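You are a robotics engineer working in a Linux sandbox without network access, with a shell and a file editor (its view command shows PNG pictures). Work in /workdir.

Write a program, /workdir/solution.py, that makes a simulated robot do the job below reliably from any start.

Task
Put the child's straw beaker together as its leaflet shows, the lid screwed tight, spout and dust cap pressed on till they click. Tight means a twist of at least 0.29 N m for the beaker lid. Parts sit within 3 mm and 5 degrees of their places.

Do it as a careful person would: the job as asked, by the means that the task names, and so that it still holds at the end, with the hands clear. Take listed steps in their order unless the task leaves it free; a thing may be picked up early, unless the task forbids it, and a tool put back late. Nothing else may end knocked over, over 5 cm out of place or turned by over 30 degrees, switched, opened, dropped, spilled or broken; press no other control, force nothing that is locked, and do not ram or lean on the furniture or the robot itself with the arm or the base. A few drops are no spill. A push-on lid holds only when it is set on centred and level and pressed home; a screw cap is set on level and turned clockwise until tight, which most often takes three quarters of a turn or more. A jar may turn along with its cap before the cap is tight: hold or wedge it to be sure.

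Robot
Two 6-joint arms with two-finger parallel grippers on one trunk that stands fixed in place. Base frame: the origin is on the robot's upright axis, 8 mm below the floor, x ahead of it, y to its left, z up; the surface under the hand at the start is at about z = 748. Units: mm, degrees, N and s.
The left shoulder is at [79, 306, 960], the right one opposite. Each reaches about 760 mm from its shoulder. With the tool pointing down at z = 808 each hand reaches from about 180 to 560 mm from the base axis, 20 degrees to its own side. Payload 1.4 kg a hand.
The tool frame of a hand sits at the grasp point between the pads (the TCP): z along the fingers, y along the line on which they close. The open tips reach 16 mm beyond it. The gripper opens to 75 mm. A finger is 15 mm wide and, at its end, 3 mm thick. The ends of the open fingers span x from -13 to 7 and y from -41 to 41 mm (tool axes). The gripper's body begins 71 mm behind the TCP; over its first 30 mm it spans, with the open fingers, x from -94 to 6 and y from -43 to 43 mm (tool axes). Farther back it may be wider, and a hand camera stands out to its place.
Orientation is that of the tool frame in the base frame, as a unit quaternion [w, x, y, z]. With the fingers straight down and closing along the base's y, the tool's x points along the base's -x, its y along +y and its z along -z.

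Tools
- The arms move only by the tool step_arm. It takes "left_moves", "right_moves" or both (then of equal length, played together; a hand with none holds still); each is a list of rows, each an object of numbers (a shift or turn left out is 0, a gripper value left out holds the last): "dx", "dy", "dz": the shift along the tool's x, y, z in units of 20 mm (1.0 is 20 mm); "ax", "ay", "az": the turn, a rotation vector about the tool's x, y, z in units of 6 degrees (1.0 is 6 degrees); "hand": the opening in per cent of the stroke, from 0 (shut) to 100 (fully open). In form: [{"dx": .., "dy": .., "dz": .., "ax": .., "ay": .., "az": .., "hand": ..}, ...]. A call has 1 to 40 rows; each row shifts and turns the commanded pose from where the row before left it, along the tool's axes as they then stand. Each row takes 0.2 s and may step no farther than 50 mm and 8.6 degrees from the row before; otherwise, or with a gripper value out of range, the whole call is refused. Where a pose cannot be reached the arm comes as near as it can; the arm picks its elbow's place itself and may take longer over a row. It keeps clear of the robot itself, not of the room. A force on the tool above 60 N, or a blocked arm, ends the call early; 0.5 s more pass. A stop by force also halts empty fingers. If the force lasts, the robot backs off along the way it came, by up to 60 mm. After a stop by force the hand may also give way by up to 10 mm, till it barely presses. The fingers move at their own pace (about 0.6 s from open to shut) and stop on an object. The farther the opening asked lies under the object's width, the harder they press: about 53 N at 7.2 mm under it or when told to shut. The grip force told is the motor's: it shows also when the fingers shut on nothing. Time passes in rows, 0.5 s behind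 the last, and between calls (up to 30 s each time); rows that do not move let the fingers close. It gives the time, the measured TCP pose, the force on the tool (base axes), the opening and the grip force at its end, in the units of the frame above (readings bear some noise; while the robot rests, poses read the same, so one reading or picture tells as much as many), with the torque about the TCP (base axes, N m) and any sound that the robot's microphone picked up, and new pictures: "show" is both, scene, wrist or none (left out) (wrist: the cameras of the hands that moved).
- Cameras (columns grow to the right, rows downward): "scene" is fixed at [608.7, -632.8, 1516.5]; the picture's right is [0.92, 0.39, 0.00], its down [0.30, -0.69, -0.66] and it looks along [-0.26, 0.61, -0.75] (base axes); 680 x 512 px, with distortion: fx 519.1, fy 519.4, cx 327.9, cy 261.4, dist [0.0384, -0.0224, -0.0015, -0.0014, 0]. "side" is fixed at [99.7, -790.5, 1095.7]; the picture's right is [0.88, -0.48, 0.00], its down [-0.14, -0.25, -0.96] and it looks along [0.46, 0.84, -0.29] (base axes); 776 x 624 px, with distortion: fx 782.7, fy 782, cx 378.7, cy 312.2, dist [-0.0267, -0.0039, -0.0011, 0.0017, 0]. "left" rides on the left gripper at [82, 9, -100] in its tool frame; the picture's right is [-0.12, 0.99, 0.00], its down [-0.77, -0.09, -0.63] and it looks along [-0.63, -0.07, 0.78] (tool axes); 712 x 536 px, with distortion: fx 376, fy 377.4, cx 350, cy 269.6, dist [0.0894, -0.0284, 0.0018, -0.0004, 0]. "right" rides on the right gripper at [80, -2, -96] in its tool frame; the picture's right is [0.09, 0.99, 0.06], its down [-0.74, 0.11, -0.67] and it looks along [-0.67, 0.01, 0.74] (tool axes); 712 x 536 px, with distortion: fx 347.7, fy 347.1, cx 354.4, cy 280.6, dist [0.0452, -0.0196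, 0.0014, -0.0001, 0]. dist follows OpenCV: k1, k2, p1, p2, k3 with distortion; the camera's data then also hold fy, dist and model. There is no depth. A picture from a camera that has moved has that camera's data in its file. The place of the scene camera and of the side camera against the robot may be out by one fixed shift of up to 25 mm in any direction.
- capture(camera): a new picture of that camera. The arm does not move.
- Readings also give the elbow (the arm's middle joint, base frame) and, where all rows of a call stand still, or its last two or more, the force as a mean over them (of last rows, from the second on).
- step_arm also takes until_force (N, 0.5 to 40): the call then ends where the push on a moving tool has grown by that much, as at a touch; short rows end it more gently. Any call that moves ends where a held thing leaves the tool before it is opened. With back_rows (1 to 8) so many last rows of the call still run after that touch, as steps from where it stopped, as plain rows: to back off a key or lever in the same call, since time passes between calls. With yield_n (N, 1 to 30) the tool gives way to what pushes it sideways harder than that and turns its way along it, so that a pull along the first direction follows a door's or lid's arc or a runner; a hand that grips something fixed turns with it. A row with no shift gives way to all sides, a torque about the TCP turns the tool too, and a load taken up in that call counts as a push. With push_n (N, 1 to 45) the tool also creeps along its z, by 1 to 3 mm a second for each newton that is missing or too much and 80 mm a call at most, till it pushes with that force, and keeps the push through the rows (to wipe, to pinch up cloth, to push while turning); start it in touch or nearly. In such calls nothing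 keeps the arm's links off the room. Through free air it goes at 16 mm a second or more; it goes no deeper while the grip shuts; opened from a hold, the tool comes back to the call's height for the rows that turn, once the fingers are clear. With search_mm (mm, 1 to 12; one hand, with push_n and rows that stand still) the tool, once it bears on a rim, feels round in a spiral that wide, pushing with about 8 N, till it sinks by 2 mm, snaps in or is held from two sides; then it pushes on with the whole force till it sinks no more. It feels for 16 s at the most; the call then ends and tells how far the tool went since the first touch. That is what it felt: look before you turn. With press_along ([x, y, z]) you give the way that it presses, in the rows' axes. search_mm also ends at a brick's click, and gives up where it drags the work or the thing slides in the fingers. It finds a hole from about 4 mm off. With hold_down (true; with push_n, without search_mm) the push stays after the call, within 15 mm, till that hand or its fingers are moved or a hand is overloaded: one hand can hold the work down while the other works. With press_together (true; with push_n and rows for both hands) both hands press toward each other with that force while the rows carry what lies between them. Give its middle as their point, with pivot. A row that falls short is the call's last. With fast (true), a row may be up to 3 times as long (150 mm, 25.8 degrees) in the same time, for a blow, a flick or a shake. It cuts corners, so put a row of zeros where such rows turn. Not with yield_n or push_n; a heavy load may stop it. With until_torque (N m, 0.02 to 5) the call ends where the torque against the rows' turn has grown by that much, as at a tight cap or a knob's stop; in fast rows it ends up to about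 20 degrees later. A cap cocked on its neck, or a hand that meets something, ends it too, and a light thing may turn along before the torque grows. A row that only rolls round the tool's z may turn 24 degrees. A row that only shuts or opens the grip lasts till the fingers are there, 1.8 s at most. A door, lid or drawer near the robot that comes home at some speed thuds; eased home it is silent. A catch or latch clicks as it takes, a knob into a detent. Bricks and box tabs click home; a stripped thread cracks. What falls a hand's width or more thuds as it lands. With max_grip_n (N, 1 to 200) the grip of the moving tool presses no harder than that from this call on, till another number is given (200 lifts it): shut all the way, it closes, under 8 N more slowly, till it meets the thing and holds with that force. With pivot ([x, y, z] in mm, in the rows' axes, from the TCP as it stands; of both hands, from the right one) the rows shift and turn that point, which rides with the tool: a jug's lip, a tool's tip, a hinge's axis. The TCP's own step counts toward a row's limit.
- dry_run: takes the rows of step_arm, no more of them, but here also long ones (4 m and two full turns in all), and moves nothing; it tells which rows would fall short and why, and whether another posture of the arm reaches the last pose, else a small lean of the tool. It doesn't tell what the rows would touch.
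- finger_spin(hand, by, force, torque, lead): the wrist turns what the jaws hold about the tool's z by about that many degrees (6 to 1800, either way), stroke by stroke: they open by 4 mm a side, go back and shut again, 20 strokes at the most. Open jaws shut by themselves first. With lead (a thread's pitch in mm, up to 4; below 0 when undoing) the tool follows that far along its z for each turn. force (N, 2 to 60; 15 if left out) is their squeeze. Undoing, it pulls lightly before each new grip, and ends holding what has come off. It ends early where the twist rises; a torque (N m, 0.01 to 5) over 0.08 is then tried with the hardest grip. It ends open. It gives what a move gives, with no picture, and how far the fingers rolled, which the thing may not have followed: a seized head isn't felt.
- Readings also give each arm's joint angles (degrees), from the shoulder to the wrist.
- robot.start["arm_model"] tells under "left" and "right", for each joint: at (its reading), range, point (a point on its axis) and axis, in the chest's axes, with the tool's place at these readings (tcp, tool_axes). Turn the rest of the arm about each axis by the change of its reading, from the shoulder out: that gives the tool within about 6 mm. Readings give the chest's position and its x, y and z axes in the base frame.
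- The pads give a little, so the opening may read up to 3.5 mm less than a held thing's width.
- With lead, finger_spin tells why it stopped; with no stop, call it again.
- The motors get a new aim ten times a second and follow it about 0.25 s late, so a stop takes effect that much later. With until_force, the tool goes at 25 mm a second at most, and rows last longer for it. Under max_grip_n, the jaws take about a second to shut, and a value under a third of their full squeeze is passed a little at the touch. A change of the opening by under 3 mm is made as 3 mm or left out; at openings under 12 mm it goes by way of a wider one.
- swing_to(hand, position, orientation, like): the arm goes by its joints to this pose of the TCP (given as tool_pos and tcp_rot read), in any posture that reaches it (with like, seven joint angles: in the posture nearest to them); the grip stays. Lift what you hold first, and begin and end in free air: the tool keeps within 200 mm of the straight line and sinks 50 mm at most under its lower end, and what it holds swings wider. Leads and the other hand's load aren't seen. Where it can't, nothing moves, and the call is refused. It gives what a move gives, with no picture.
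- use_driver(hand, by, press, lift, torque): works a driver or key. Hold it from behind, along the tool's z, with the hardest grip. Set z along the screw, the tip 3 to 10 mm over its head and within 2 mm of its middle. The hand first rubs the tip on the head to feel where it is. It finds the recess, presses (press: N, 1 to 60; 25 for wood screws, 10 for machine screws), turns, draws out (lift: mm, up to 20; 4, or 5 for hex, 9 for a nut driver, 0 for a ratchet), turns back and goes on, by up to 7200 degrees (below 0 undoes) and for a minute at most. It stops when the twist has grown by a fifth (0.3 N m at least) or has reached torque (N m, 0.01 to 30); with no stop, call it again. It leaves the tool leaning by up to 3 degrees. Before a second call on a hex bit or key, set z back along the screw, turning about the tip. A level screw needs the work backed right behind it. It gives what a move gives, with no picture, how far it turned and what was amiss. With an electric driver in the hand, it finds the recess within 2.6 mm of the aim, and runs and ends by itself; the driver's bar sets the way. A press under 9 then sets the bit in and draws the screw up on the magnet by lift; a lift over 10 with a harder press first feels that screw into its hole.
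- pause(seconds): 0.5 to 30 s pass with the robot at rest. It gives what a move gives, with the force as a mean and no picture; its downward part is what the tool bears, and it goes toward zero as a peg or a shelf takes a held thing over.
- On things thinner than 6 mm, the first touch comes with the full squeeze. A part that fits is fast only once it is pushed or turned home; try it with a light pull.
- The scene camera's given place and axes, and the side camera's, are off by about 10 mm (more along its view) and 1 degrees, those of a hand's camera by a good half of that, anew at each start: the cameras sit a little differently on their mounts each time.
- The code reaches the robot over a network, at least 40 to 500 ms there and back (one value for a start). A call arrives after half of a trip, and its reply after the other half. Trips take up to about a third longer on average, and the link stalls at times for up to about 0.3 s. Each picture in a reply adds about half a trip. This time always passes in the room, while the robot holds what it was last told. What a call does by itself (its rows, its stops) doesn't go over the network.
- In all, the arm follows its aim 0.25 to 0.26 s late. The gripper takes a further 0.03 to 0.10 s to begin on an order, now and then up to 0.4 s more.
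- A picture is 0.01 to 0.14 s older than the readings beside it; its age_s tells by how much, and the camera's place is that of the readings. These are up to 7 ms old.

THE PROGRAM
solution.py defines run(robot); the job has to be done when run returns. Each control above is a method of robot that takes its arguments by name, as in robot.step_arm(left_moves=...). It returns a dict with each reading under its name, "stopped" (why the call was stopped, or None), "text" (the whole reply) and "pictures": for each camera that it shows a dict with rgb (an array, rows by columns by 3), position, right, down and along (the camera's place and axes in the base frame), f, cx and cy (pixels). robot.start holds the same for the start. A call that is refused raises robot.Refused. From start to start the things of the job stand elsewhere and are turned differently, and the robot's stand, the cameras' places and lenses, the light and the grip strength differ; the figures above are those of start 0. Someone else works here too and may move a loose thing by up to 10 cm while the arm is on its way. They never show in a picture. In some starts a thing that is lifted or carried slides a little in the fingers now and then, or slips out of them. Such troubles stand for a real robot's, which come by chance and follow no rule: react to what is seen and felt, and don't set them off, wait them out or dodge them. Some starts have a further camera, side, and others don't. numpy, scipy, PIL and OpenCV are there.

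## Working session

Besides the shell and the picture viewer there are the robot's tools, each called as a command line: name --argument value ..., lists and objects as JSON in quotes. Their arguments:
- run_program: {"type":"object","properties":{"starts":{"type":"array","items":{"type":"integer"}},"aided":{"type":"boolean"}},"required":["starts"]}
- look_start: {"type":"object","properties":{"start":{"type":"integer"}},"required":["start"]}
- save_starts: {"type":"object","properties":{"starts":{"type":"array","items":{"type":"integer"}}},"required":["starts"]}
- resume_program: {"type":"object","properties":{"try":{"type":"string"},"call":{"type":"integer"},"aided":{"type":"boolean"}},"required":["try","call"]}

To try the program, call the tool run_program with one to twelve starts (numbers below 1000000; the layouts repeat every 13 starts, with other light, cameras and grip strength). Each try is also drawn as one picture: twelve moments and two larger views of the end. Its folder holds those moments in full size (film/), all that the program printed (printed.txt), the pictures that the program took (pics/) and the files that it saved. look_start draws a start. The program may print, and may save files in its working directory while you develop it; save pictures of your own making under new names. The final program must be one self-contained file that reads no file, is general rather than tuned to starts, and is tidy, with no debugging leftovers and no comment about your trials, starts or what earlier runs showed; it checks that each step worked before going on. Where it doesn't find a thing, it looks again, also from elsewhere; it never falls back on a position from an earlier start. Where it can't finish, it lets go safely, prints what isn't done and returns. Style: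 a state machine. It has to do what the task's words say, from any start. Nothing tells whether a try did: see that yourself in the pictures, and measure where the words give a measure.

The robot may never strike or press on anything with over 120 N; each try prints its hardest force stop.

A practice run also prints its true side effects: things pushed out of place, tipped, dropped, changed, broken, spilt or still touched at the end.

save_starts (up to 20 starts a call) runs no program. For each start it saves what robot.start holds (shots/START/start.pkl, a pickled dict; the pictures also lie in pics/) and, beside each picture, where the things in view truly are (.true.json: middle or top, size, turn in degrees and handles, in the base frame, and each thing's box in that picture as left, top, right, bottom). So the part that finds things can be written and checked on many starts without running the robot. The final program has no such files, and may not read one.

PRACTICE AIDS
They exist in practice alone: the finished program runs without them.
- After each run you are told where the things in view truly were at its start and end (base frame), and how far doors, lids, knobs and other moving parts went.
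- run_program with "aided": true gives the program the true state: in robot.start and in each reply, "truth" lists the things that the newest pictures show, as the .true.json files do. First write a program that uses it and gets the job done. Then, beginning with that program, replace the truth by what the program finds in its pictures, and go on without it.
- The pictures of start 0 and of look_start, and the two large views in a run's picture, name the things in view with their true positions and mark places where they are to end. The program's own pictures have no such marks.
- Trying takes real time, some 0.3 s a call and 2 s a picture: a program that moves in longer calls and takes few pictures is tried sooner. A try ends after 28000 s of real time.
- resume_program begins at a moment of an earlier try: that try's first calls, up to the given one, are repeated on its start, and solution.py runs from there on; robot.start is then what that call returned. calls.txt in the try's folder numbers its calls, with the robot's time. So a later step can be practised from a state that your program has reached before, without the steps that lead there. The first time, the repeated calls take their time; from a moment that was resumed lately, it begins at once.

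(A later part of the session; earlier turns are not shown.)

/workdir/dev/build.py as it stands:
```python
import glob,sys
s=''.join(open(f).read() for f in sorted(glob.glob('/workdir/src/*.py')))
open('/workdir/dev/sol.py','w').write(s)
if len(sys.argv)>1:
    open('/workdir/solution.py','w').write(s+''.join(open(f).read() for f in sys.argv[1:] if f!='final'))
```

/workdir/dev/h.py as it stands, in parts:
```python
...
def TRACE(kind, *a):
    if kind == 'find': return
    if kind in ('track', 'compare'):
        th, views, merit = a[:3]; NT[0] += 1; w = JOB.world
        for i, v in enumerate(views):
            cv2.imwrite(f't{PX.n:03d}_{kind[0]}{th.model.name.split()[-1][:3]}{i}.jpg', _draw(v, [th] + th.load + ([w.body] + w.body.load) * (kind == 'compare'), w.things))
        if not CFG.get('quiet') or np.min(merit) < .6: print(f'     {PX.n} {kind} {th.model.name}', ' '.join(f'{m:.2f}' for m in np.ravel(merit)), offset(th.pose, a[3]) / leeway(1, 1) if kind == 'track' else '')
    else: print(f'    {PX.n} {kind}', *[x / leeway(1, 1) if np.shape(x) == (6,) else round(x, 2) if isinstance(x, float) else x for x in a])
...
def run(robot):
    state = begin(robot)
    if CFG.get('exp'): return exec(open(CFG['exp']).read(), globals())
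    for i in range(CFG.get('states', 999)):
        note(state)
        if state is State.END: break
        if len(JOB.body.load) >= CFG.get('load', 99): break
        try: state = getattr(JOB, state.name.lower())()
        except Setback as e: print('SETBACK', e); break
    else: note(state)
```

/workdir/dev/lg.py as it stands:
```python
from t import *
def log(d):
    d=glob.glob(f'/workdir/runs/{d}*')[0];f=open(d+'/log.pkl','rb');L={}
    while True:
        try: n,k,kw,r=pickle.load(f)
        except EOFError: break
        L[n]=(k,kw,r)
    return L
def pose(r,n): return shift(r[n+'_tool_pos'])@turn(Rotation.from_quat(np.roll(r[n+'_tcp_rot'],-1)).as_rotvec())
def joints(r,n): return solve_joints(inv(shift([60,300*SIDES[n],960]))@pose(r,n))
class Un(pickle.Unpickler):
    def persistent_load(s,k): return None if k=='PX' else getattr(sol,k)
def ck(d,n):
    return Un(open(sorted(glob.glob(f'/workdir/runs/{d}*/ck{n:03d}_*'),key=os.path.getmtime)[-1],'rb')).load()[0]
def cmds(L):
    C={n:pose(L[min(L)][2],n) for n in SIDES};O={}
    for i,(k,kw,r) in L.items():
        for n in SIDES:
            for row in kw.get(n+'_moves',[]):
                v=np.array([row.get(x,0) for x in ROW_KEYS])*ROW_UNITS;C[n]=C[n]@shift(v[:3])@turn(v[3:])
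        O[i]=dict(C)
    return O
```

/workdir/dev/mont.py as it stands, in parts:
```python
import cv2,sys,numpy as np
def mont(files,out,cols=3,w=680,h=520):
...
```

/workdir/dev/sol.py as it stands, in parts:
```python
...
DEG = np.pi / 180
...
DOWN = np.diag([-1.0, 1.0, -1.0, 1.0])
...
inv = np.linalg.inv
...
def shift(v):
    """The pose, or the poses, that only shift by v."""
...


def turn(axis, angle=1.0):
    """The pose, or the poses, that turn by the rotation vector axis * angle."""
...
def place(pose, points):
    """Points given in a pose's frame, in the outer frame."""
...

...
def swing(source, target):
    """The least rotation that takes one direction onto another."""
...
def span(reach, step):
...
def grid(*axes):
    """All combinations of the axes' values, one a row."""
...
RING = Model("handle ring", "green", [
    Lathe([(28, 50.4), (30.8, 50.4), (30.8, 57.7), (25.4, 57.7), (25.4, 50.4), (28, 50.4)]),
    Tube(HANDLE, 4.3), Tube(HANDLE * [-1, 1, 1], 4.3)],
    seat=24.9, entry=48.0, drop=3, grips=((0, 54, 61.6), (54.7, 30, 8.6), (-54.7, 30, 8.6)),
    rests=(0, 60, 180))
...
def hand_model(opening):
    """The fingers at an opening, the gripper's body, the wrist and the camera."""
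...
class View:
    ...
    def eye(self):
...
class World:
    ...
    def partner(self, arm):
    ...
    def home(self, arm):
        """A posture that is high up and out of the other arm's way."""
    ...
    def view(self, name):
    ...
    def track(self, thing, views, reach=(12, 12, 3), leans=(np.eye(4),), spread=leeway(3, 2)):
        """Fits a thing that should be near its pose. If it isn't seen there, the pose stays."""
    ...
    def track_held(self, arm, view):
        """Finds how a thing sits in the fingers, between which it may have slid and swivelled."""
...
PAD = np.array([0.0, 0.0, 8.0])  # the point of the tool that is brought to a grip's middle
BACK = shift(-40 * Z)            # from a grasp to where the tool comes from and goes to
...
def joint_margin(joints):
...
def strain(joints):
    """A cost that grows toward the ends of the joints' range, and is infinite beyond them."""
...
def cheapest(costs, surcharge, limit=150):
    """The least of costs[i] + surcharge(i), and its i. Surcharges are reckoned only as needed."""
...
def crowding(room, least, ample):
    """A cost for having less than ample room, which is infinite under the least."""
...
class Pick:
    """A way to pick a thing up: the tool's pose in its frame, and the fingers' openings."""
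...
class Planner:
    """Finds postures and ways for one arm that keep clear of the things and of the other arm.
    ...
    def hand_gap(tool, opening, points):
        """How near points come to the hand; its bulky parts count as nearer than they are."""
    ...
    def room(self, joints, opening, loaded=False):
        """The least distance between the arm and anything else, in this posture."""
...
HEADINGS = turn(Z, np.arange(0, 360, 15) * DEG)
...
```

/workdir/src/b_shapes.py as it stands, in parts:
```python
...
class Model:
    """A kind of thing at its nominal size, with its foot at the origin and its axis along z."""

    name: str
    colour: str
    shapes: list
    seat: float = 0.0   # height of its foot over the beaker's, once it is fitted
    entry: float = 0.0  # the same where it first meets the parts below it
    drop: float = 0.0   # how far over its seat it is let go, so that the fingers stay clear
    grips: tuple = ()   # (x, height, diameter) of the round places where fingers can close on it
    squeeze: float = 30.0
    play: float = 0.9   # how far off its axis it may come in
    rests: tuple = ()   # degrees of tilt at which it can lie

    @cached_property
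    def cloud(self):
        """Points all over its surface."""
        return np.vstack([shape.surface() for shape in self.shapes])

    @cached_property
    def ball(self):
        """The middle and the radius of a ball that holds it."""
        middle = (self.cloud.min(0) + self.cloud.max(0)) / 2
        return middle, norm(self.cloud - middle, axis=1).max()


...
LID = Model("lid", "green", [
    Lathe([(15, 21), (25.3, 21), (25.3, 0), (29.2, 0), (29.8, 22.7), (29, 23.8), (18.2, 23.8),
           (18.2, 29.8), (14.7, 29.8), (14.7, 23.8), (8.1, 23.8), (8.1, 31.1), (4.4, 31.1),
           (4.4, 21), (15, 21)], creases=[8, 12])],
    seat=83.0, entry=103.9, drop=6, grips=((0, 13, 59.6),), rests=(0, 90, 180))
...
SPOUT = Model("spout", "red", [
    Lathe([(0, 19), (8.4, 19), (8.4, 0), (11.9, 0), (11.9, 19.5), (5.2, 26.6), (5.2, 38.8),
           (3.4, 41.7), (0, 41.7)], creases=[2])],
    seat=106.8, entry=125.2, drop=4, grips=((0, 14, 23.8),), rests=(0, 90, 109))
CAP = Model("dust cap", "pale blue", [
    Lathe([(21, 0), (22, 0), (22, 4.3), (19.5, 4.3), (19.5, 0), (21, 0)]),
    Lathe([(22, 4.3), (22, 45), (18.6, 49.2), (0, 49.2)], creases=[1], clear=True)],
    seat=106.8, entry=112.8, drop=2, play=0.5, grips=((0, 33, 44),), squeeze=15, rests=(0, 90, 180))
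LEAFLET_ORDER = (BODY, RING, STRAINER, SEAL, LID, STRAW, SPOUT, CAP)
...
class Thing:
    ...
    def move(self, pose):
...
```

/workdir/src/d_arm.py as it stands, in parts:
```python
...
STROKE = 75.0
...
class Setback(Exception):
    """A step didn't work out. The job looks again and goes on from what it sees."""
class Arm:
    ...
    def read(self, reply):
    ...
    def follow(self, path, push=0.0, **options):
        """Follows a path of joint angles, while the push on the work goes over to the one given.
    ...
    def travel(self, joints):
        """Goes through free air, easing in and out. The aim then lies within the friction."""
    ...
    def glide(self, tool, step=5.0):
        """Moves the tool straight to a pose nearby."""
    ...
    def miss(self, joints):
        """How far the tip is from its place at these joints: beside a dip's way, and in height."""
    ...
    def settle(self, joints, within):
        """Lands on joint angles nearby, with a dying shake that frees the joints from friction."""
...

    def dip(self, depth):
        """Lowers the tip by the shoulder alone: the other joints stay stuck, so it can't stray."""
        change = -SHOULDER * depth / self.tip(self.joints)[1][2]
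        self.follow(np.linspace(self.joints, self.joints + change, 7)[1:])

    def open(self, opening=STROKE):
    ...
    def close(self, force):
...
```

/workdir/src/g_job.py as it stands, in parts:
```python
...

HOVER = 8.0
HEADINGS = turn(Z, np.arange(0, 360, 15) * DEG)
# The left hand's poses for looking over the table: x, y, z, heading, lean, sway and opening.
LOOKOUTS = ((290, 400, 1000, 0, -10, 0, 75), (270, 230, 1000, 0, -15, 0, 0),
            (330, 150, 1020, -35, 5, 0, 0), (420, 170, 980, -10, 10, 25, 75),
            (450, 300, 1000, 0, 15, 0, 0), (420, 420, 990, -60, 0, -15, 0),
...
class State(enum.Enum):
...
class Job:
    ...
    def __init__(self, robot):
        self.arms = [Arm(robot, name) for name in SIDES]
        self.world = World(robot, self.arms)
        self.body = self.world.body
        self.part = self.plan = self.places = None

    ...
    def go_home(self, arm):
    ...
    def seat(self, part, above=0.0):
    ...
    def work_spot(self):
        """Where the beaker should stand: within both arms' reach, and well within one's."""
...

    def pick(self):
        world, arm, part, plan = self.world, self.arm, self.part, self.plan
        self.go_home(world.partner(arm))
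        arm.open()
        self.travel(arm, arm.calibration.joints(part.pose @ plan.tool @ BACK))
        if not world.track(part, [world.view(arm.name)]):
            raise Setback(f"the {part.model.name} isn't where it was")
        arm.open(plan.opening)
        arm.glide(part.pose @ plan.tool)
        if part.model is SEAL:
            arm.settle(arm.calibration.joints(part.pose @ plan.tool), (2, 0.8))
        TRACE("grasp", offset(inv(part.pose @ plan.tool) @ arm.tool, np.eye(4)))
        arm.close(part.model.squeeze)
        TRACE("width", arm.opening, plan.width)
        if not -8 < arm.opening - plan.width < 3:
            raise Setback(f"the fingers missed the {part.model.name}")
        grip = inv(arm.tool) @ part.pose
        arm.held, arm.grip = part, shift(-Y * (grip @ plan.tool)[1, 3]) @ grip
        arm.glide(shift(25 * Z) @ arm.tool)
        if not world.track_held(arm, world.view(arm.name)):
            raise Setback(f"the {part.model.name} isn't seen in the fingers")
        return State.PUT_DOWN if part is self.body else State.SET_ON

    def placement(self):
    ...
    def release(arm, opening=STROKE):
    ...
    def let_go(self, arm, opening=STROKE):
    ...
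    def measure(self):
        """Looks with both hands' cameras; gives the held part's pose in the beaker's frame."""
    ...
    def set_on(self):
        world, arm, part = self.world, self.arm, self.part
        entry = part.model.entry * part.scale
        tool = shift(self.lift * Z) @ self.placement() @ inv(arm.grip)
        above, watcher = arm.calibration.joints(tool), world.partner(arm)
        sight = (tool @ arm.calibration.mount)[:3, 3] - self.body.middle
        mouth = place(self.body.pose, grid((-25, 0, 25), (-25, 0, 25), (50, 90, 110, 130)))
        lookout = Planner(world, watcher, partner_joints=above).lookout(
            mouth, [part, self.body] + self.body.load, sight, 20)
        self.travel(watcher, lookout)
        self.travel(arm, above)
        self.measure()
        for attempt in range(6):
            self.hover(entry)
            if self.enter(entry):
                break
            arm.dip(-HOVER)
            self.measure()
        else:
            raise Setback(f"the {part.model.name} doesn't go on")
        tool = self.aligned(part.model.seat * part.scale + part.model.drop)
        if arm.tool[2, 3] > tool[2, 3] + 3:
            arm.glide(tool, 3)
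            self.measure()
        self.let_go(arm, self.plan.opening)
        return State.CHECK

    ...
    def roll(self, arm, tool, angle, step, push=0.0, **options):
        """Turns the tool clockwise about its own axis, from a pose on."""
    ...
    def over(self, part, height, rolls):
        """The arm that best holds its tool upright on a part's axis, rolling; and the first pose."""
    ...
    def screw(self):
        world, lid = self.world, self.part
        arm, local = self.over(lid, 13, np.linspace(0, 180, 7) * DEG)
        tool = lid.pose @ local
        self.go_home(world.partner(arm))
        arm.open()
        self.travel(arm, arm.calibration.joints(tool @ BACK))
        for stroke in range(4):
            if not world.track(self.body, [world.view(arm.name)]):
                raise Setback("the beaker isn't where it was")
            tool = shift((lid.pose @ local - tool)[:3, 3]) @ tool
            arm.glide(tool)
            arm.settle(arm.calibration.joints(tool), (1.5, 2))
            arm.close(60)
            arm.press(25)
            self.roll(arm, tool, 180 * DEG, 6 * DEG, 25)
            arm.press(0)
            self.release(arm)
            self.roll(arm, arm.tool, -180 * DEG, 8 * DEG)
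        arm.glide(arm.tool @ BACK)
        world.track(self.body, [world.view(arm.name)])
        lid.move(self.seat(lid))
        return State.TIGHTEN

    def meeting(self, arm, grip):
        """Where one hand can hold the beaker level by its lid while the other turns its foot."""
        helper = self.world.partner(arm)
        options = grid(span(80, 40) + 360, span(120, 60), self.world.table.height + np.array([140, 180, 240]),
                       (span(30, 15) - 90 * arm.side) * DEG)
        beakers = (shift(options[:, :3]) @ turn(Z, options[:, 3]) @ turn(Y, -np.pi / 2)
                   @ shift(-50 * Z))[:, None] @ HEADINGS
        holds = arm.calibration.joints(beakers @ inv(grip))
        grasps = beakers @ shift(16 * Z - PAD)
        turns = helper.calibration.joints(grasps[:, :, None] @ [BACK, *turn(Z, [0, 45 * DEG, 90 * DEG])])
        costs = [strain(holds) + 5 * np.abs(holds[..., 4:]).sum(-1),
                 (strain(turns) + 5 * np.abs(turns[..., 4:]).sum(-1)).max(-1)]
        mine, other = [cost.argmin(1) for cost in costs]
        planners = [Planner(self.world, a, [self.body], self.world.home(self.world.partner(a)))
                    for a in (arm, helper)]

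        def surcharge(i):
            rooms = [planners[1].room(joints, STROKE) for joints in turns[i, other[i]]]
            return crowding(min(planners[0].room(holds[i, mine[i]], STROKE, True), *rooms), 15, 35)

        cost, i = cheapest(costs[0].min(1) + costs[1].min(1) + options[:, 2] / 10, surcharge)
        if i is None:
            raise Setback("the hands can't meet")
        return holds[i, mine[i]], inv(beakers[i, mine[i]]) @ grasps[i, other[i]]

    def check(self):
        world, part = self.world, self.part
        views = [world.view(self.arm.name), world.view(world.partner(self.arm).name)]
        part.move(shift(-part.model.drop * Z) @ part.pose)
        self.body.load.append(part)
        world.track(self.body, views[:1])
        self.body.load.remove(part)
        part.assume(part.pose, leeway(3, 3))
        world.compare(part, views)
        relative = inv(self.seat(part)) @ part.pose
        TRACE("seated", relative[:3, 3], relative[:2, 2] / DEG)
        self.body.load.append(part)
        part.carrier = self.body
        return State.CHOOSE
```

```bash
cd /workdir/dev && cat > x.py <<'E'
from lg import *
j=ck('013',356);a=j.arm;o=j.arms[0];top=shift(96*Z)@DOWN@shift(-PAD)
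H=hand_model(75)
ring=place(shift(24.9*Z)@HEADINGS,RING.cloud).reshape(-1,3)
for p in (80,90,100,110,120,135,150,180,-150,-135,-120,-110,-100,-90,-80):
    T=shift(16*Z)@turn(Y,p*DEG)@DOWN@shift(-PAD)
    g=[min(Planner.hand_gap(T,75,place(h@top,H.cloud)),Planner.hand_gap(h@top,75,place(T,H.cloud))) for h in HEADINGS]
    print(p,np.min(g).round(),np.max(g).round(),'ring',Planner.hand_gap(T,75,ring).round(1),'camera up' if T[2,0]>0 else '')
grip=inv(top)
op=grid(np.arange(300,540,40),span(120,40),j.world.table.height+np.array([60,90,120]),np.arange(-135,-44,15)*DEG,np.array([20,30,40,50,60,70])*DEG)
B=(shift(op[:,:3])@turn(Z,op[:,3])@turn(Y,op[:,4]))[:,None]@HEADINGS
qa=a.calibration.joints(B@inv(grip));ma=joint_margin(qa)
for p in (-100,-120):
    T=shift(16*Z)@turn(Y,p*DEG)@DOWN@shift(-PAD)
    qo=o.calibration.joints(B@T);qb=o.calibration.joints(B@T@BACK)
    mo=np.minimum(joint_margin(qo),joint_margin(qb));m=np.minimum(ma.max(1),mo.max(1))/DEG
    for z in np.unique(op[:,2]):
        for i in [i for i in np.argsort(-m) if op[i,2]==z][:2]: print(p,op[i,:3],op[i,3:]/DEG,m[i].round(1),(qa[i,ma[i].argmax()]/DEG).round(),(qo[i,mo[i].argmax()]/DEG).round())
E
python3 x.py
```

```text
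80 -5.0 40.0 ring -1.5 camera up
90 11.0 59.0 ring 4.3 camera up
100 32.0 64.0 ring 6.0 camera up
110 47.0 61.0 ring 5.5 camera up
120 46.0 60.0 ring 5.6 camera up
135 44.0 62.0 ring 4.4 camera up
150 46.0 62.0 ring 4.7 camera up
180 64.0 64.0 ring 5.7 camera up
-150 59.0 64.0 ring 6.3 
-135 59.0 64.0 ring 2.5 
-120 40.0 58.0 ring -1.1 
-110 32.0 45.0 ring -3.3 
-100 19.0 38.0 ring -4.0 
-90 6.0 30.0 ring -5.0 
-80 -10.0 21.0 ring -7.7 
-100 [ 500.   -120.    796.56] [-105.   40.] 45.4 [  6.  30.  95.  37.  37. -66.] [-39.  52.  93. -32. -31.  32.]
-100 [500.   -80.   796.56] [-105.   40.] 44.8 [ 12.  30.  95.  33.  35. -60.] [-35.  48. 101. -35. -35.  34.]
-100 [460.   -80.   826.56] [-105.   40.] 46.1 [ 12.  22. 100.  36.  35. -45.] [-38.  39. 111. -36. -32.  32.]
-100 [500.   -40.   826.56] [-120.   50.] 44.8 [ 12.  22. 112.   6.  34.   7.] [-32.  39. 112. -36. -34.  51.]
-100 [500.   -40.   856.56] [-120.   50.] 44.7 [ 10.  21. 110.  11.  36.  34.] [-32.  35. 111. -30. -35.  51.]
-100 [ 500.   -120.    856.56] [-120.   40.] 44.5 [ 2. 23. 97. 35. 33. 21.] [-38.  44.  99. -37. -33.  37.]
-120 [460.    80.   796.56] [-105.   70.] 34.3 [ 25.  34. 129. -46.  46. -40.] [-20.  32. 127. -26. -45.  67.]
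-120 [460.     0.   796.56] [-105.   60.] 33.5 [ 17.  22. 130. -17.  47. -72.] [-28.  40. 122. -43. -45.  49.]
-120 [ 500.   -120.    826.56] [-105.   50.] 34.8 [  1.  27.  99.  34.  47. -69.] [-36.  52.  97. -45. -41.  32.]
-120 [460.    80.   826.56] [-105.   70.] 34.3 [ 25.  28. 129. -39.  46. -40.] [-20.  26. 126. -19. -45.  67.]
-120 [ 460.   -120.    856.56] [-105.   50.] 34.9 [  1.  16. 107.  37.  47. -69.] [-39.  43. 107. -46. -39.  31.]
-120 [ 500.   -120.    856.56] [-105.   50.] 34.8 [  1.  25.  95.  40.  47. -69.] [-36.  48.  97. -40. -42.  32.]
```

```bash
cd /workdir && python3 - <<'E'
import re
s=open('src/g_job.py').read()
a=s.index('    def meeting(');b=s.index('    def check(')
s=s[:a]+'''    def meeting(self, arm):
        """Where an arm can hold the beaker aslant by its lid while the other takes its foot.

        Gives the first arm's posture, and the other's tool in the beaker's frame.
        """
        world, helper = self.world, self.world.partner(arm)
        options = grid(span(80, 40) + 420, span(120, 40), world.table.height + span(45, 30) + 115,
                       (span(30, 15) - 90 * helper.side) * DEG, np.array([60, 70, 80]) * DEG)
        beakers = shift(options[:, :3]) @ turn(Z, options[:, 3]) @ turn(Y, options[:, 4])
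        beakers = beakers[:, None] @ HEADINGS
        holds = arm.calibration.joints((beakers @ inv(arm.grip))[:, :, None] @ turn(Z, [0, TWIST]))
        helps = helper.calibration.joints(beakers[:, :, None] @ FOOT @ [np.eye(4), BACK])
        costs = [(strain(joints) + 5 * np.abs(joints[..., 3:]).sum(-1)).max(-1)
                 for joints in (holds, helps)]
        hold, help_ = [cost.argmin(1) for cost in costs]
        planners = [Planner(world, a, [self.body], world.home(world.partner(a)))
                    for a in (arm, helper)]

        def surcharge(i):
            rooms = [planners[0].room(joints, STROKE, True) for joints in holds[i, hold[i]]]
            rooms += [planners[1].room(joints, STROKE) for joints in helps[i, help_[i]]]
            return crowding(min(rooms), 15, 35)

        _, i = cheapest(costs[0].min(1) + costs[1].min(1) + options[:, 2] / 5, surcharge, 400)
        if i is None:
            raise Setback("the hands can't meet")
        return holds[i, hold[i]], inv(HEADINGS[hold[i]]) @ HEADINGS[help_[i]] @ FOOT

    def twist(self, arm):
        """Turns the lid by one stroke, a little at a time. Gives whether it has become tight."""
        tool, twists = arm.tool, [0.0]
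        for angle in np.arange(6 * DEG, TWIST, 6 * DEG):
            arm.follow(arm.calibration.joints(tool @ turn(Z, [angle - 3 * DEG, angle])))
            twists.append(-arm.moment @ arm.tool[:3, 2])
            if np.mean(twists[-2:]) > TIGHT:
                break
        TRACE("twists", np.round(twists, 2).tolist())
        return np.mean(twists[-2:]) > TIGHT

    def tighten(self):
        """On the table the beaker turns along, so it is lifted and the other hand holds it."""
        world, body, lid = self.world, self.body, self.part
        arm, local = self.over(lid, 13, [0])
        helper = world.partner(arm)
        self.part, self.places, self.lift = body, shift(self.work_spot()) @ HEADINGS, 25
        self.plan = Pick(0, arm, inv(body.pose) @ lid.pose @ local, 59.6 * lid.scale)
        self.take(60)
        posture, grasp = self.meeting(arm)
        self.travel(arm, posture)
        self.travel(helper, helper.calibration.joints(body.pose @ grasp @ BACK))
        if not world.track(body, [world.view(helper.name)], (12, 12, 12)):
            raise Setback("the beaker isn't seen in the fingers")
        helper.reach(body.pose @ grasp, (2, 2))
        helper.close(60)
        TRACE("width", helper.opening)
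        for stroke in range(8):
            if self.twist(arm):
                break
            self.release(arm)
            self.roll(arm, arm.tool, -TWIST, 8 * DEG)
            arm.close(60)
            arm.held = body
        else:
            raise Setback("the lid doesn't get tight")
        arm.follow([arm.joints])
        self.let_go(helper)
        self.go_home(helper)
        if not world.track_held(arm, world.view(arm.name)):
            raise Setback("the beaker isn't seen in the fingers")
        return State.PUT_DOWN

    def press(self):
        world, part = self.world, self.part
        arm, local = self.over(part, part.model.button + 12, [0])
        self.go_home(world.partner(arm))
        self.travel(arm, arm.calibration.joints(part.pose @ local @ BACK))
        if not world.track(self.body, [world.view(arm.name)]):
            raise Setback("the beaker isn't where it was")
        arm.reach(part.pose @ local, (1, 2))
        arm.close(60)
        for push in (10, 20, 30, 40, 48):
            reply = arm.press(push)
            TRACE("push", push, arm.force, (inv(part.pose) @ arm.tool)[:3, 3], arm.opening)
            if "click" in reply["text"]:
                break
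        arm.press(0)
        self.let_go(arm)
        return State.CHOOSE

'''+s[b:]
s=s.replace('''        part.carrier = self.body
        return State.CHOOSE''','''        part.carrier = self.body
        return {LID: State.SCREW, SPOUT: State.PRESS, CAP: State.PRESS}.get(part.model, State.CHOOSE)''')
s=s.replace('''    def pick(self):
        world, arm, part, plan''','''    def pick(self):
        self.take(self.part.model.squeeze)
        return State.PUT_DOWN if self.part is self.body else State.SET_ON

    def take(self, squeeze):
        world, arm, part, plan''')
s=s.replace('arm.close(part.model.squeeze)','arm.close(squeeze)').replace('''        return State.PUT_DOWN if part is self.body else State.SET_ON
''','')
s=s.replace('''HOVER = 8.0
''','''HOVER = 8.0
TIGHT = 0.55         # N m as read, which leaves room for the wrist's friction over the 0.29 asked
TWIST = 100 * DEG    # a stroke of tightening
FOOT = shift(16 * Z) @ turn(Y, -140 * DEG) @ DOWN @ shift(-PAD)  # the grasp on the beaker's foot
''')
s=s.replace('''            arm.glide(tool)
            arm.settle(arm.calibration.joints(tool), (1.5, 2))''','''            arm.reach(tool, (1.5, 2))''')
s=s.replace("self.part = self.plan = self.places = None","self.part = self.plan = self.places = self.lift = None")
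open('src/g_job.py','w').write(s)
s=open('src/d_arm.py').read()
s=s.replace('''    def dip(self''','''    def reach(self, tool, within):
        self.glide(tool)
        if (self.miss(self.calibration.joints(tool, self.sense)) > within).any():
            self.settle(self.calibration.joints(tool), within)

    def dip(self''')
open('src/d_arm.py','w').write(s)
s=open('src/b_shapes.py').read()
s=s.replace('''    rests: tuple = ()   #''','''    button: float = 0.0  # height at which the fingertips press it home, if it is a push fit
    rests: tuple = ()   #''')
s=s.replace("seat=106.8, entry=125.2, drop=4,","seat=106.8, entry=125.2, drop=4, button=26.6,").replace("seat=106.8, entry=112.8, drop=2, play=0.5,","seat=106.8, entry=112.8, drop=2, button=49.2, play=0.5,")
open('src/b_shapes.py','w').write(s)
E
cat > dev/exp.py <<'E'
J=JOB;a=J.arm;w=J.world;b=J.body;lid=w.parts[4];o=w.partner(a)
a.read(PX.pause(seconds=1));a.aim=a.joints
J.let_go(a);lid.move(J.seat(lid));assert w.track(b,[w.view(a.name)]);J.part=lid
loop(State.TIGHTEN)
E
python3 - <<'E'
s=open('/workdir/dev/h.py').read()
s=s.replace("""globals())
    for i in range""","""globals())
    loop(state)
def loop(state):
    for i in range""")
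open('/workdir/dev/h.py','w').write(s)
E
cd dev && cat > x.py <<'E'
from lg import *
j=ck('013',356);a=j.arm;a.held=j.body;a.grip=inv(shift(96*Z)@DOWN@shift(-PAD));t0=time.time()
q,G=j.meeting(a);B=a.calibration.tool(q)@a.grip;print(q/DEG,B,j.arms[0].calibration.joints(B@G)/DEG,time.time()-t0)
E
python3 x.py; python3 build.py /workdir/dev/h.py
```

```text
[[ 15.52  23.39 115.84   1.94  64.69 -53.48]
 [ 11.54  37.09 105.51   6.23  66.91  38.34]] [[[  0.    -1.     0.   419.96]
  [  0.34  -0.    -0.94  39.99]
  [  0.94   0.     0.34 866.54]
  [  0.     0.     0.     1.  ]]

 [[  0.98   0.17   0.   419.97]
  [ -0.06   0.34  -0.94  40.  ]
  [ -0.16   0.93   0.34 866.56]
  [  0.     0.     0.     1.  ]]] [[-19.52  27.29 118.8  -13.65 -63.44  39.81]
 [-20.39 109.72  13.85 190.36 -59.55 135.4 ]] 7.1154186725616455
```

```bash
cd /workdir && sed -i 's/return holds\[i, hold\[i\]\], inv/return holds[i, hold[i], 0], inv/' src/g_job.py && cd dev && python3 x.py; python3 build.py /workdir/dev/h.py
```

```text
[ 15.52  23.39 115.84   1.94  64.69 -53.48] [[  0.    -1.     0.   419.96]
 [  0.34  -0.    -0.94  39.99]
 [  0.94   0.     0.34 866.54]
 [  0.     0.     0.     1.  ]] [-19.52  27.29 118.8  -13.65 -63.44  39.81] 7.2239227294921875
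```

resume_program --try "017_start11" --call 500 --aided true

```text
start 11: the program ran to its end; ended at 1070 s after 70 calls; force stops 0; side effects: straw cup straw is still touched; picture: runs/019_start11/film.png
truly, at the start (base frame, mm): straw beaker body middle [468.0, -88.0, 780.0], turned 2.0 degrees; handle ring middle [555.0, 246.0, 764.0], turned 142.0 degrees; fruit strainer middle [394.0, 143.0, 765.0], turned 78.0 degrees; sealing ring middle [439.0, 81.0, 753.0], turned -150.0 degrees; straw middle [515.0, -437.0, 796.0], turned -108.0 degrees; beaker lid middle [388.0, -464.0, 756.0], turned -158.0 degrees; spout middle [563.0, -388.0, 752.0], turned -127.0 degrees; dust cap middle [326.0, -226.0, 756.0], turned -117.0 degrees; straw board middle [482.0, -353.0, 756.0], turned -99.0 degrees; drying board middle [500.0, 136.0, 765.0], turned -93.0 degrees
truly, at the end (base frame, mm): straw beaker body middle [400.0, -173.0, 780.0], turned 89.0 degrees; handle ring middle [400.0, -173.0, 786.0], turned 38.0 degrees; straw middle [399.0, -173.0, 804.0], turned -26.0 degrees; beaker lid middle [400.0, -173.0, 829.0], turned 147.0 degrees; spout middle [563.0, -388.0, 752.0], turned -127.0 degrees; dust cap middle [326.0, -226.0, 756.0], turned -117.0 degrees; straw board middle [482.0, -353.0, 756.0], turned -99.0 degrees; drying board middle [500.0, 136.0, 765.0], turned -93.0 degrees; beaker leaflet middle [779.0, -160.0, 865.0], turned -96.0 degrees
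     506 track beaker body 0.78 [ 2.9  4.9  0.6 -0.2 -0.5  0.7]
== 506 t=917 TIGHTEN
     511 track beaker body 0.73 [ 0.3 -0.5  0.4 -0.1  0.  -0.8]
    513 grasp [-0.5  1.2  0.2 -0.4 -0.8  0.6]
    514 width 55.5 57.7
     516 track beaker body 0.74 [ 0.5 -0.5 -0.2  0.1 -0.1 -4.7]
     520 track beaker body 0.77 [ 0.2  1.2  1.5 -0.  -0.5  0.1]
    522 width 54.9
    525 twists [0.0, 0.26, 0.55, 0.81]
     532 track beaker body 0.61 [-0.3  0.1 -0.4 -0.4 -0.5  0.4]
== 532 t=988 PUT_DOWN
     540 track beaker body 0.75 [-0.4 -0.8  0.2 -0.5 -0.2 -0.3]
== 540 t=1007 CHOOSE
== 540 t=1007 PICK straw right cost 2 pitch 10 open 41 [-18.  49.  63.  61.  -9.  50.]
     544 track straw 0.83 [ 1.3  2.1  1.1 -0.2 -0.2  0. ]
    546 grasp [ 3.5  0.8  1.4  0.2  0.6 -0.5]
    547 width 13.3 14.52
     549 track straw 0.81 [-1.2 -1.1  0.7 -0.1  0.9 -0. ]
== 549 t=1025 SET_ON
     555 track straw 0.79 [-0.3  0.2 -0.   0.1  0.2  0. ]
     555 track beaker body 0.75 [-1.1  0.1  0.8  0.2  0.   0.1]
     555 compare straw 0.82 0.74 
    555 relative [-4.1 -0.7 21.8] [0.6 0.4]
    555 miss [ 2.4 13.8]
     559 track straw 0.77 [-1.2 -0.3  1.5  0.2 -0.2  0. ]
     559 track beaker body 0.75 [ 0.8 -0.8 -0.3 -0.3 -0.   1.9]
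     559 compare straw 0.81 0.75 
    559 relative [-2.  -1.7  8.7] [1.2 0.5]
    559 miss [1.6 0.7]
     564 track straw 0.78 [-0.4  0.  -0.2 -0.   0.3  0. ]
     564 track beaker body 0.75 [-0.5  0.3 -0.2 -0.2  0.2 -0. ]
     564 compare straw 0.81 0.75 
    564 relative [-2.4 -0.3  8.2] [1.6 0.2]
    564 miss [0.1 0.2]
     567 track straw 0.78 [-2.9 -1.   1.2 -0.3  0.8 -0. ]
     567 track beaker body 0.74 [-0.7  0.  -0.2  0.   0.   0.1]
     567 compare straw 0.82 0.75 
    567 relative [ 0.9 -0.1 -5.3] [-0.8  0.1]
     570 track straw 0.32 [ 0.4 -0.2 -0.8 -0.2  0.1 -0. ]
SETBACK the straw isn't seen in the fingers
```

```bash
cd /workdir/runs/019_start11 && ls | grep -E "^t5(16|20|32|64|67|70)"; ls pics | tail -4; python3 ../../dev/mont.py /tmp/m.png 4 360 400 t520_* t532_* t567_cstr0.jpg t567_cstr1.jpg t570* pics/*569* pics/*570*.png 2>&1 | tail -1
```

```text
t516_tbod0.jpg
t520_tbod0.jpg
t532_tbod0.jpg
t564_cstr0.jpg
t564_cstr1.jpg
t564_tbod0.jpg
t564_tstr0.jpg
t567_cstr0.jpg
t567_cstr1.jpg
t567_tbod0.jpg
t567_tstr0.jpg
t570_tstr0.jpg
633_right.json
633_right.png
634_left.json
634_left.png
[ WARN:0@0.047] global loadsave.cpp:275 findDecoder imread_('pics/*570*.png'): can't open/read file: check file path/integrity
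```

```bash
cd /workdir && cat src/c_vision.py; cat dev/mont.py
```

```text
# ------------------------------------------------------------------------------------------------
# Vision
# ------------------------------------------------------------------------------------------------

OPPONENT = np.array([[.33, .34, .33], [.8, -.8, 0], [-.4, -.4, .8]], np.float32).T
# Hue and its tolerance in degrees, then least and most chroma, in the plane of log R/G, log B/G.
HUES = {"yellow": (279, 22, .45, 9), "green": (218, 30, .3, 9), "blue": (142, 35, .32, 9),
        "pale blue": (136, 50, .07, .42), "red": (353, 32, .45, 9)}


def ramp(values, middle, width):
    return np.clip((values - middle) / width + 0.5, 0, 1)


def sample(image, pixels, cell=1):
    """An image's values at rows of pixels; the image is cell times coarser than they are."""
    spots = ((pixels + 0.5) / cell - 0.5).clip(-9, 9999).astype(np.float32)
    return cv2.remap(image, spots, None, cv2.INTER_LINEAR)


class View:
    """A picture, freed of lens distortion, and the pose of its camera.

    white is the colour that the camera gives to white things. A hand's camera comes with the
    arm's calibration and posture; hands are the hands as they stood.
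    """

    def __init__(self, picture, white, hands=(), calibration=None, posture=None):
        self.focal = np.array([picture["f"], picture.get("fy", picture["f"])])
        self.centre = np.array([picture["cx"], picture["cy"]])
        self.size = np.array(picture["rgb"].shape[1::-1])
        lens = np.r_[np.c_[np.diag(self.focal), self.centre], [Z]]
        source, _ = cv2.initUndistortRectifyMap(lens, np.array(picture.get("dist", [0.0] * 5)),
                                                None, lens, self.size, cv2.CV_32FC2)
        self.rgb = cv2.remap(picture["rgb"], source, None, cv2.INTER_CUBIC,
                             borderMode=cv2.BORDER_REPLICATE)
        self.valid = ((source > 3) & (source < self.size - 4)).all(2).astype(np.uint8)
        self.white, self.hands = white, list(hands)
        self.calibration, self.posture = calibration, posture
        self.pose = self.told = camera_pose(picture)
        self.maps = {}
        self.reset()

    @property
    def eye(self):
        return self.pose[:3, 3]

    def reset(self):
        self.pose = self.calibration.camera(*self.posture)[0] if self.calibration else self.told

    def expect(self, problem):
        if self.calibration:
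            pose, slopes, scatter = self.calibration.camera(*self.posture)
            problem.add(offset(pose, self.pose), {self: np.eye(6), self.calibration: -slopes},
                        scatter if self.calibration in problem.unknowns else leeway(2, 0.3))
        else:
            problem.add(offset(self.told, self.pose), {self: np.eye(6)}, leeway(16, 0.9))

    def nudge(self, step):
        self.pose = nudged(self.pose, step)

    @property
    def tool(self):
        """The pose of the tool that carries the camera."""
        return self.pose @ inv(self.calibration.mount)

    def project(self, points):
        local = (points - self.eye) @ self.pose[:3, :3]
        return local[..., :2] / np.maximum(local[..., 2:], 1e-3) * self.focal + self.centre

    def across(self, normals):
        """The directions that the normals of edges have in the picture."""
        return unit(normals @ self.pose[:3, :2])

    def shows(self, points, others=()):
        """Which points lie in the picture, with neither a hand nor one of the others in front."""
        pixels = self.project(points)
        shown = ((pixels > 3) & (pixels < self.size - 4)).all(1)
        shown[shown] = self.valid[tuple(pixels[shown, ::-1].astype(int).T)]
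        if self.calibration and self.hands:
            self.hands[0].pose = self.tool
        for thing in self.hands + list(others):
            shown[shown] = ~thing.hides(self.eye, points[shown])
        return shown

    def edges(self, thing, others):
        points, normals, outline = thing.edges(self.eye)
        shown = self.shows(points, [other for other in others if other is not thing])
        return points[shown], normals[shown], outline[shown]

    def coarse(self, cell):
        small = cv2.resize(self.rgb, None, fx=1 / cell, fy=1 / cell, interpolation=cv2.INTER_AREA)
        return cv2.GaussianBlur(small.astype(np.float32), (0, 0), 0.7)

    def tint(self, colour):
        """How well each cell of two pixels has this colour."""
        if colour not in self.maps:
            rgb = self.coarse(2) / self.white
            rgb = rgb / np.percentile(rgb, 92) + 0.04
            hue = np.log(rgb[..., 0] / rgb[..., 1]) + 1j * np.log(rgb[..., 2] / rgb[..., 1])
            if colour in HUES:
                angle, tolerance, least, most = HUES[colour]
                away = np.abs(np.angle(hue * np.exp(-1j * angle * DEG))) / DEG
                tint = (ramp(away, tolerance, -12) * ramp(np.abs(hue), least, least / 2)
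                        * ramp(np.abs(hue), most, -0.2) * ramp(rgb.max(2), 0.22, 0.1))
            elif colour == "white":
                tint = ramp(np.abs(hue), 0.1, -0.08) * ramp(rgb.mean(2), 0.5, 0.2)
            elif colour == "dark":
                tint = ramp(rgb.mean(2), 0.4, -0.3)
            else:
                tint = ramp(rgb[..., 0], 0.75, 0.7)
            self.maps[colour] = tint.astype(np.float32)
        return self.maps[colour]

    def grain(self, cell):
        """The direction of the edge in each cell, as harmonics of its angle."""
        if cell not in self.maps:
            image = self.coarse(cell) @ OPPONENT
            slope = (cv2.Sobel(image, -1, 1, 0) + 1j * cv2.Sobel(image, -1, 0, 1)) / 8
            power = (np.abs(slope) ** 2).sum(2)
            double = (slope ** 2).sum(2) / (power + 1e-6)
            around = cv2.dilate(power, np.ones((5, 5)))
            strength = power / (0.7 * power + 0.3 * around + (0.015 * (image[..., 0] + 30)) ** 2)
            grain = (harmonics(double) * strength[..., None]).astype(np.float32)
            self.maps[cell] = 1.3 * cv2.GaussianBlur(grain, (0, 0), 0.9)
        return self.maps[cell]

    def match(self, thing, shifts, step, others):
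        """The summed evidence for the thing at each shift, and the number of points asked."""
        points, normals, outline = self.edges(thing, others)
        count = len(points)
        if count < 12:
            return np.zeros(len(shifts)), 0
        few = np.linspace(0, count - 1, min(count, 70)).astype(int)
        pixels = self.project(points[few] + shifts[:, None])
        across, outline = self.across(normals[few]), outline[few]
        blur = step * self.focal[0] / norm(thing.middle - self.eye)
        cell = 2 ** int(np.clip(np.round(np.log2(blur / 2)), 1, 3))
        wanted = harmonics((across @ [1, 1j]) ** 2) / 2
        score = dot(sample(self.grain(cell), pixels, cell), wanted).mean(1)
        if thing.model.colour != "any" and outline.any():
            inside, outside = (sample(self.tint(thing.model.colour),
                                      pixels[:, outline] + way * cell * across[outline], 2).mean(1)
                               for way in (-1.2, 1.5))
            score += 0.5 * inside - 0.3 * outside - 0.3
        return score * count, count

    def contrast(self, pixels, across, ticks):
        """How fast the colour changes at each tick of a line across each pixel."""
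        lines = pixels[:, None] + ticks[:, None] * across[:, None]
        along = across[:, None, ::-1] * [1.2, -1.2]
        strips = np.mean([sample(self.rgb, (lines + k * along).clip(0, self.size - 1))
                          for k in (-1, 0, 1)], 0, np.float32)
        strips = cv2.GaussianBlur(strips, (7, 1), 1.2) @ OPPONENT
        return norm(np.gradient(strips, 0.5, axis=1), axis=2) / (strips[..., 0] + 30)

    @cached_property
    def noise(self):
        pixels = grid(span(0.4, 0.05), span(0.4, 0.05)) * self.size + self.centre
        return 2.5 * np.median(self.contrast(pixels, circle(len(pixels))[:, :2], span(5, 0.5)))

    def probe(self, pixels, across, reach, colour, outline):
        """How far across each pixel the likeliest edge lies, and how clear it is.

        On a thing's outline, an edge is the likelier the more surely its colour ends there.
        """
        ticks = span(np.ceil(2.5 * reach) + 2, 0.5)
        contrast = self.contrast(pixels, across, ticks)
        before, here, after, ticks = (contrast[:, 1:-3], contrast[:, 2:-2], contrast[:, 3:-1],
                                      ticks[2:-2])
        peaks = np.maximum(here - self.noise, 0) * ((here >= before) & (here > after))
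        merit = peaks / (peaks + 0.05) * np.exp(-0.3 * (ticks / reach) ** 2)
        if colour != "any":
            inside, outside = (sample(self.tint(colour), pixels[:, None] + (ticks[:, None] + way)
                                      * across[:, None], 2) for way in (-2.5, 2.5))
            merit[outline] *= ((0.15 + inside) * (1 - 0.7 * outside))[outline]
        best = np.arange(len(pixels)), merit.argmax(1)
        refined = ticks + 0.25 * ((before - after) / (before - 2 * here + after - 1e-9)).clip(-1, 1)
        return refined[best], peaks[best] / (peaks[best] + 0.012)


def harmonics(double):
    return np.stack([double.real, double.imag, (double ** 2).real, (double ** 2).imag], -1)


class Sighting:
    """The edges that a view shows within reach (pixels) of where those of a thing should be."""

    def __init__(self, view, thing, others, reach):
        self.view, self.thing = view, thing
        points, normals, outline = view.edges(thing, others)
        self.points, self.count = thing.local(points), len(points)
        self.planes, self.clarity, self.coloured = normals, np.zeros(0), 1.0
        if self.count == 0:
            return
        pixels, across = view.project(points), view.across(normals)
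        found, self.clarity = view.probe(pixels, across, reach, thing.model.colour, outline)
        depth = (points - view.eye) @ view.pose[:3, 2:3]
        self.planes = np.c_[across * view.focal, dot(across, view.centre - pixels) - found] / depth
        if thing.model.rests and outline.any():
            inside = (pixels - 3 * across)[None, outline]
            self.coloured = sample(view.tint(thing.model.colour), inside, 2).mean()

    def misses(self):
        """The edge points, by how many pixels each misses its edge, and the slopes of that."""
        points = place(self.thing.pose, self.points * self.thing.scale)
        slopes = self.planes @ self.view.pose[:3, :3].T
        return points, dot(slopes, self.view.eye - points), slopes

    @property
    def hits(self):
        near = np.exp(-0.5 * (self.misses()[1] / 0.9) ** 2)
        return self.clarity @ near * min(1.0, 0.4 + self.coloured)

    def add_to(self, problem, reach):
        points, miss, slopes = self.misses()

        def moving(pose):
            return np.c_[slopes, np.cross(points - pose[:3, 3], slopes)]

        thing = self.thing
        blocks = {self.view: -moving(self.view.pose), thing: moving(thing.pose),
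                  thing.table: np.c_[0 * miss, dot(slopes, points - thing.pose[:3, 3])]}
        if thing.carrier:
            blocks[thing.carrier] = moving(thing.carrier.pose)
        doubt = (1 + (miss / (0.6 * reach)) ** 2) / np.sqrt(self.clarity + 1e-9)
        problem.add(miss, blocks, max(1.0, 0.5 * reach) * doubt)


def quality(sightings):
    """The share of the edges that were found in their places."""
    return sum(s.hits for s in sightings) / (sum(s.count for s in sightings) + 10)


def adjust(sightings, unknowns, reach):
    """Moves the unknowns by one step toward agreement with the sightings."""
    problem = Problem(unknowns)
    for unknown in unknowns:
        unknown.expect(problem)
    for sighting in sightings:
        sighting.add_to(problem, reach)
    for unknown, step in problem.solve().items():
        unknown.nudge(step)
    return problem


def fit(views, things, unknowns, others, reaches=(4, 3, 2, 1.5, 1, 1)):
    """Fits the unknowns to the edges of the things, taking ever nearer ones."""
    for reach in reaches:
        sightings = [Sighting(view, thing, others, reach) for view in views for thing in things]
        adjust(sightings, unknowns, 2 * reach)
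        adjust(sightings, unknowns, reach)
    return sightings


def scan(views, thing, poses, shifts, step, others):
    """Tries a thing at each pose with each shift; gives (score, pose) for each, best first."""
    results = []
    for pose in poses:
        thing.move(pose)
        sums, counts = zip(*[view.match(thing, shifts, step, others) for view in views])
        scores = sum(sums) / (sum(counts) + 20)
        results.append((scores.max(), shift(shifts[scores.argmax()]) @ pose))
    return sorted(results, key=lambda result: -result[0])


def best_fit(views, thing, poses, spread, others):
    """Fits a thing from each pose, leaves it where it fits best and gives the quality."""
    results = []
    for pose in poses:
        thing.assume(pose, spread)
        sightings = fit(views, [thing] + thing.load, [thing], others)
        results.append((quality(sightings), thing.pose))
    merit, pose = max(results, key=lambda result: result[0])
    thing.assume(pose, spread)
    return merit


import cv2,sys,numpy as np
def mont(files,out,cols=3,w=680,h=520):
    ims=[]
    for f in files:
        im=cv2.imread(f) if isinstance(f,str) else f
        if im is None: continue
        s=min(w/im.shape[1],h/im.shape[0])
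        im=cv2.resize(im,None,fx=s,fy=s,interpolation=cv2.INTER_AREA if s<1 else cv2.INTER_CUBIC)
        c=np.zeros((h,w,3),np.uint8); c[:min(h,im.shape[0]),:min(w,im.shape[1])]=im[:h,:w]
        if isinstance(f,str): cv2.putText(c,f[-40:],(4,14),0,0.45,(0,255,255),1)
        ims.append(c)
    while len(ims)%cols: ims.append(np.zeros((h,w,3),np.uint8))
    cv2.imwrite(out,np.vstack([np.hstack(ims[i:i+cols]) for i in range(0,len(ims),cols)]))
if __name__=='__main__':
    mont(sys.argv[5:],sys.argv[1],int(sys.argv[2]),int(sys.argv[3]),int(sys.argv[4]))
```

```bash
cd /workdir/runs/019_start11 && python3 ../../dev/mont.py /tmp/m.png 4 380 400 t520_* t532_* t567_cstr0.jpg t567_cstr1.jpg t570* pics/633_right.png pics/634_left.png
```

```text
(no output)
```

View /tmp/m.png

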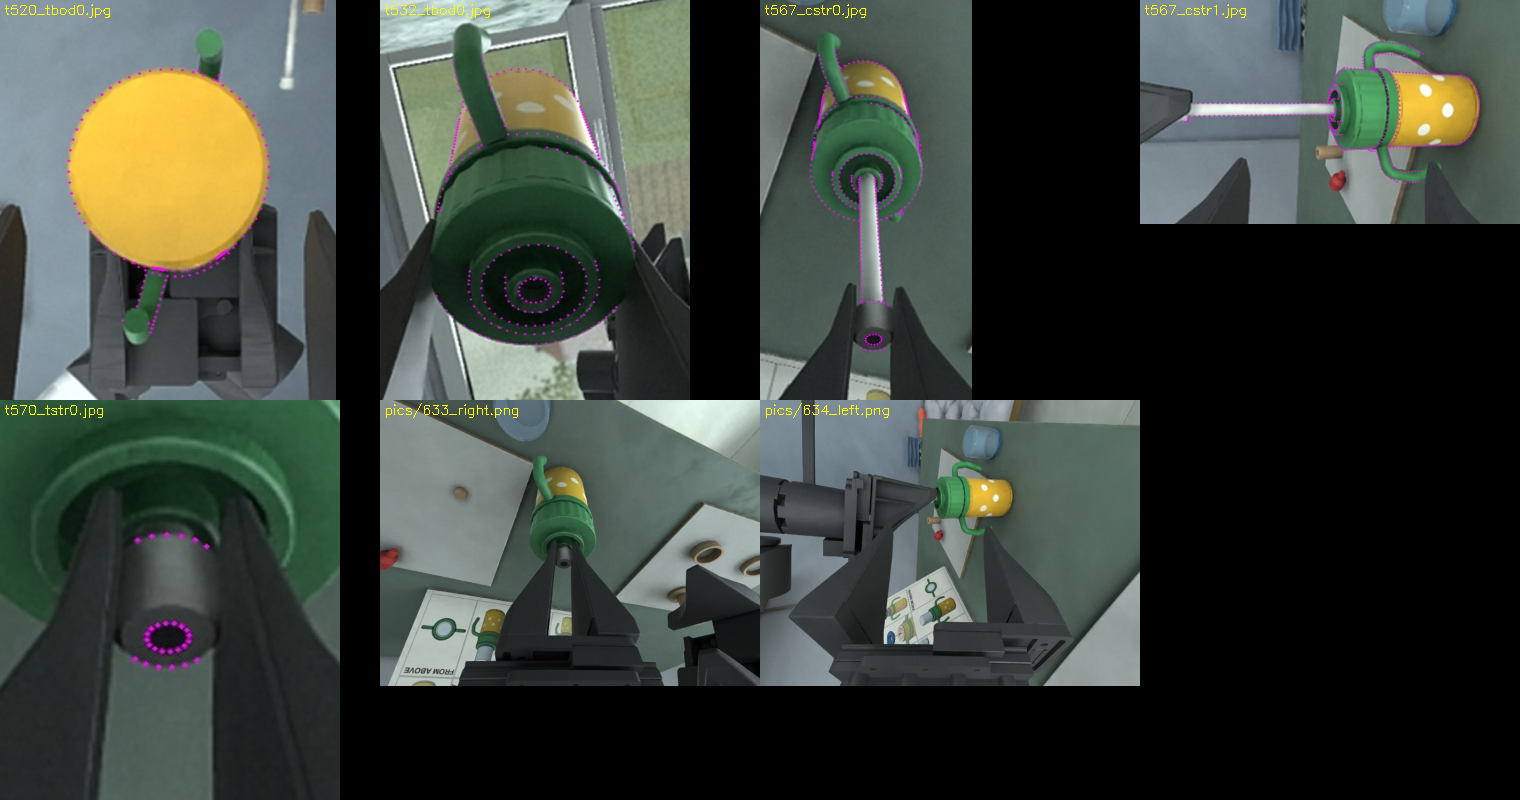

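```bash
cd /workdir && python3 - <<'E'
s=open('src/g_job.py').read()
s=s.replace('''            arm.glide(tool, 3)
            self.measure()
''','''            arm.glide(tool, 3)
''')
s=s.replace('''        part.move(shift(-part.model.drop * Z) @ part.pose)
''','''        seat = self.seat(part)
        part.move(shift(seat[:3, 3]) @ swing(part.pose[:3, 2], seat[:3, 2]) @ shift(-part.pose[:3, 3]) @ part.pose)
''')
open('src/g_job.py','w').write(s)
E
echo '{"from":"/workdir/runs/019_start11/ck549_SET_ON.pk","quiet":1}' > dev/cfg.json; python3 dev/build.py dev/h.py
```

```text
(no output)
```

resume_program --try "019_start11" --call 549 --aided true

```text
start 11: the program ran to its end; ended at 1104 s after 41 calls; force stops 0; side effects: none; picture: runs/020_start11/film.png
truly, at the start (base frame, mm): straw beaker body middle [468.0, -88.0, 780.0], turned 2.0 degrees; handle ring middle [555.0, 246.0, 764.0], turned 142.0 degrees; fruit strainer middle [394.0, 143.0, 765.0], turned 78.0 degrees; sealing ring middle [439.0, 81.0, 753.0], turned -150.0 degrees; straw middle [515.0, -437.0, 796.0], turned -108.0 degrees; beaker lid middle [388.0, -464.0, 756.0], turned -158.0 degrees; spout middle [563.0, -388.0, 752.0], turned -127.0 degrees; dust cap middle [326.0, -226.0, 756.0], turned -117.0 degrees; straw board middle [482.0, -353.0, 756.0], turned -99.0 degrees; drying board middle [500.0, 136.0, 765.0], turned -93.0 degrees
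truly, at the end (base frame, mm): straw beaker body middle [400.0, -172.0, 780.0], turned 89.0 degrees; handle ring middle [399.0, -173.0, 786.0], turned 38.0 degrees; straw middle [400.0, -173.0, 799.0], turned -26.0 degrees; beaker lid middle [400.0, -172.0, 829.0], turned 147.0 degrees; spout middle [563.0, -388.0, 752.0], turned -127.0 degrees; dust cap middle [326.0, -226.0, 756.0], turned -117.0 degrees; drying board middle [500.0, 136.0, 765.0], turned -93.0 degrees; straw board middle [482.0, -353.0, 756.0], turned -99.0 degrees; beaker leaflet middle [779.0, -160.0, 865.0], turned -96.0 degrees
== 549 t=0 SET_ON
    555 relative [-4.5 -0.  21.9] [0.6 0.3]
    555 miss [ 2.2 13.9]
    561 relative [-1.8 -1.4  8.6] [1.6 0.3]
    561 miss [1.4 0.5]
    568 relative [-2.5  0.7  7.1] [1.2 0.1]
    568 miss [1.  0.9]
    573 relative [-2.7  0.6  7.5] [1.3 0.1]
    573 miss [0.9 0.6]
    577 relative [-1.9 -1.3  8. ] [1.2 0.1]
    577 miss [1.2 0.1]
    580 relative [-2.3 -1.1  7.7] [1.3 0.2]
    580 miss [0.9 0.3]
    583 relative [ 0.8 -0.2 -5.9] [-1.1  0.1]
== 588 t=1104 CHECK
    590 seated [0.4 0.7 0.8] [-0.  -0.3]
== 590 t=1104 CHOOSE
SETBACK the spout can't be reached
```

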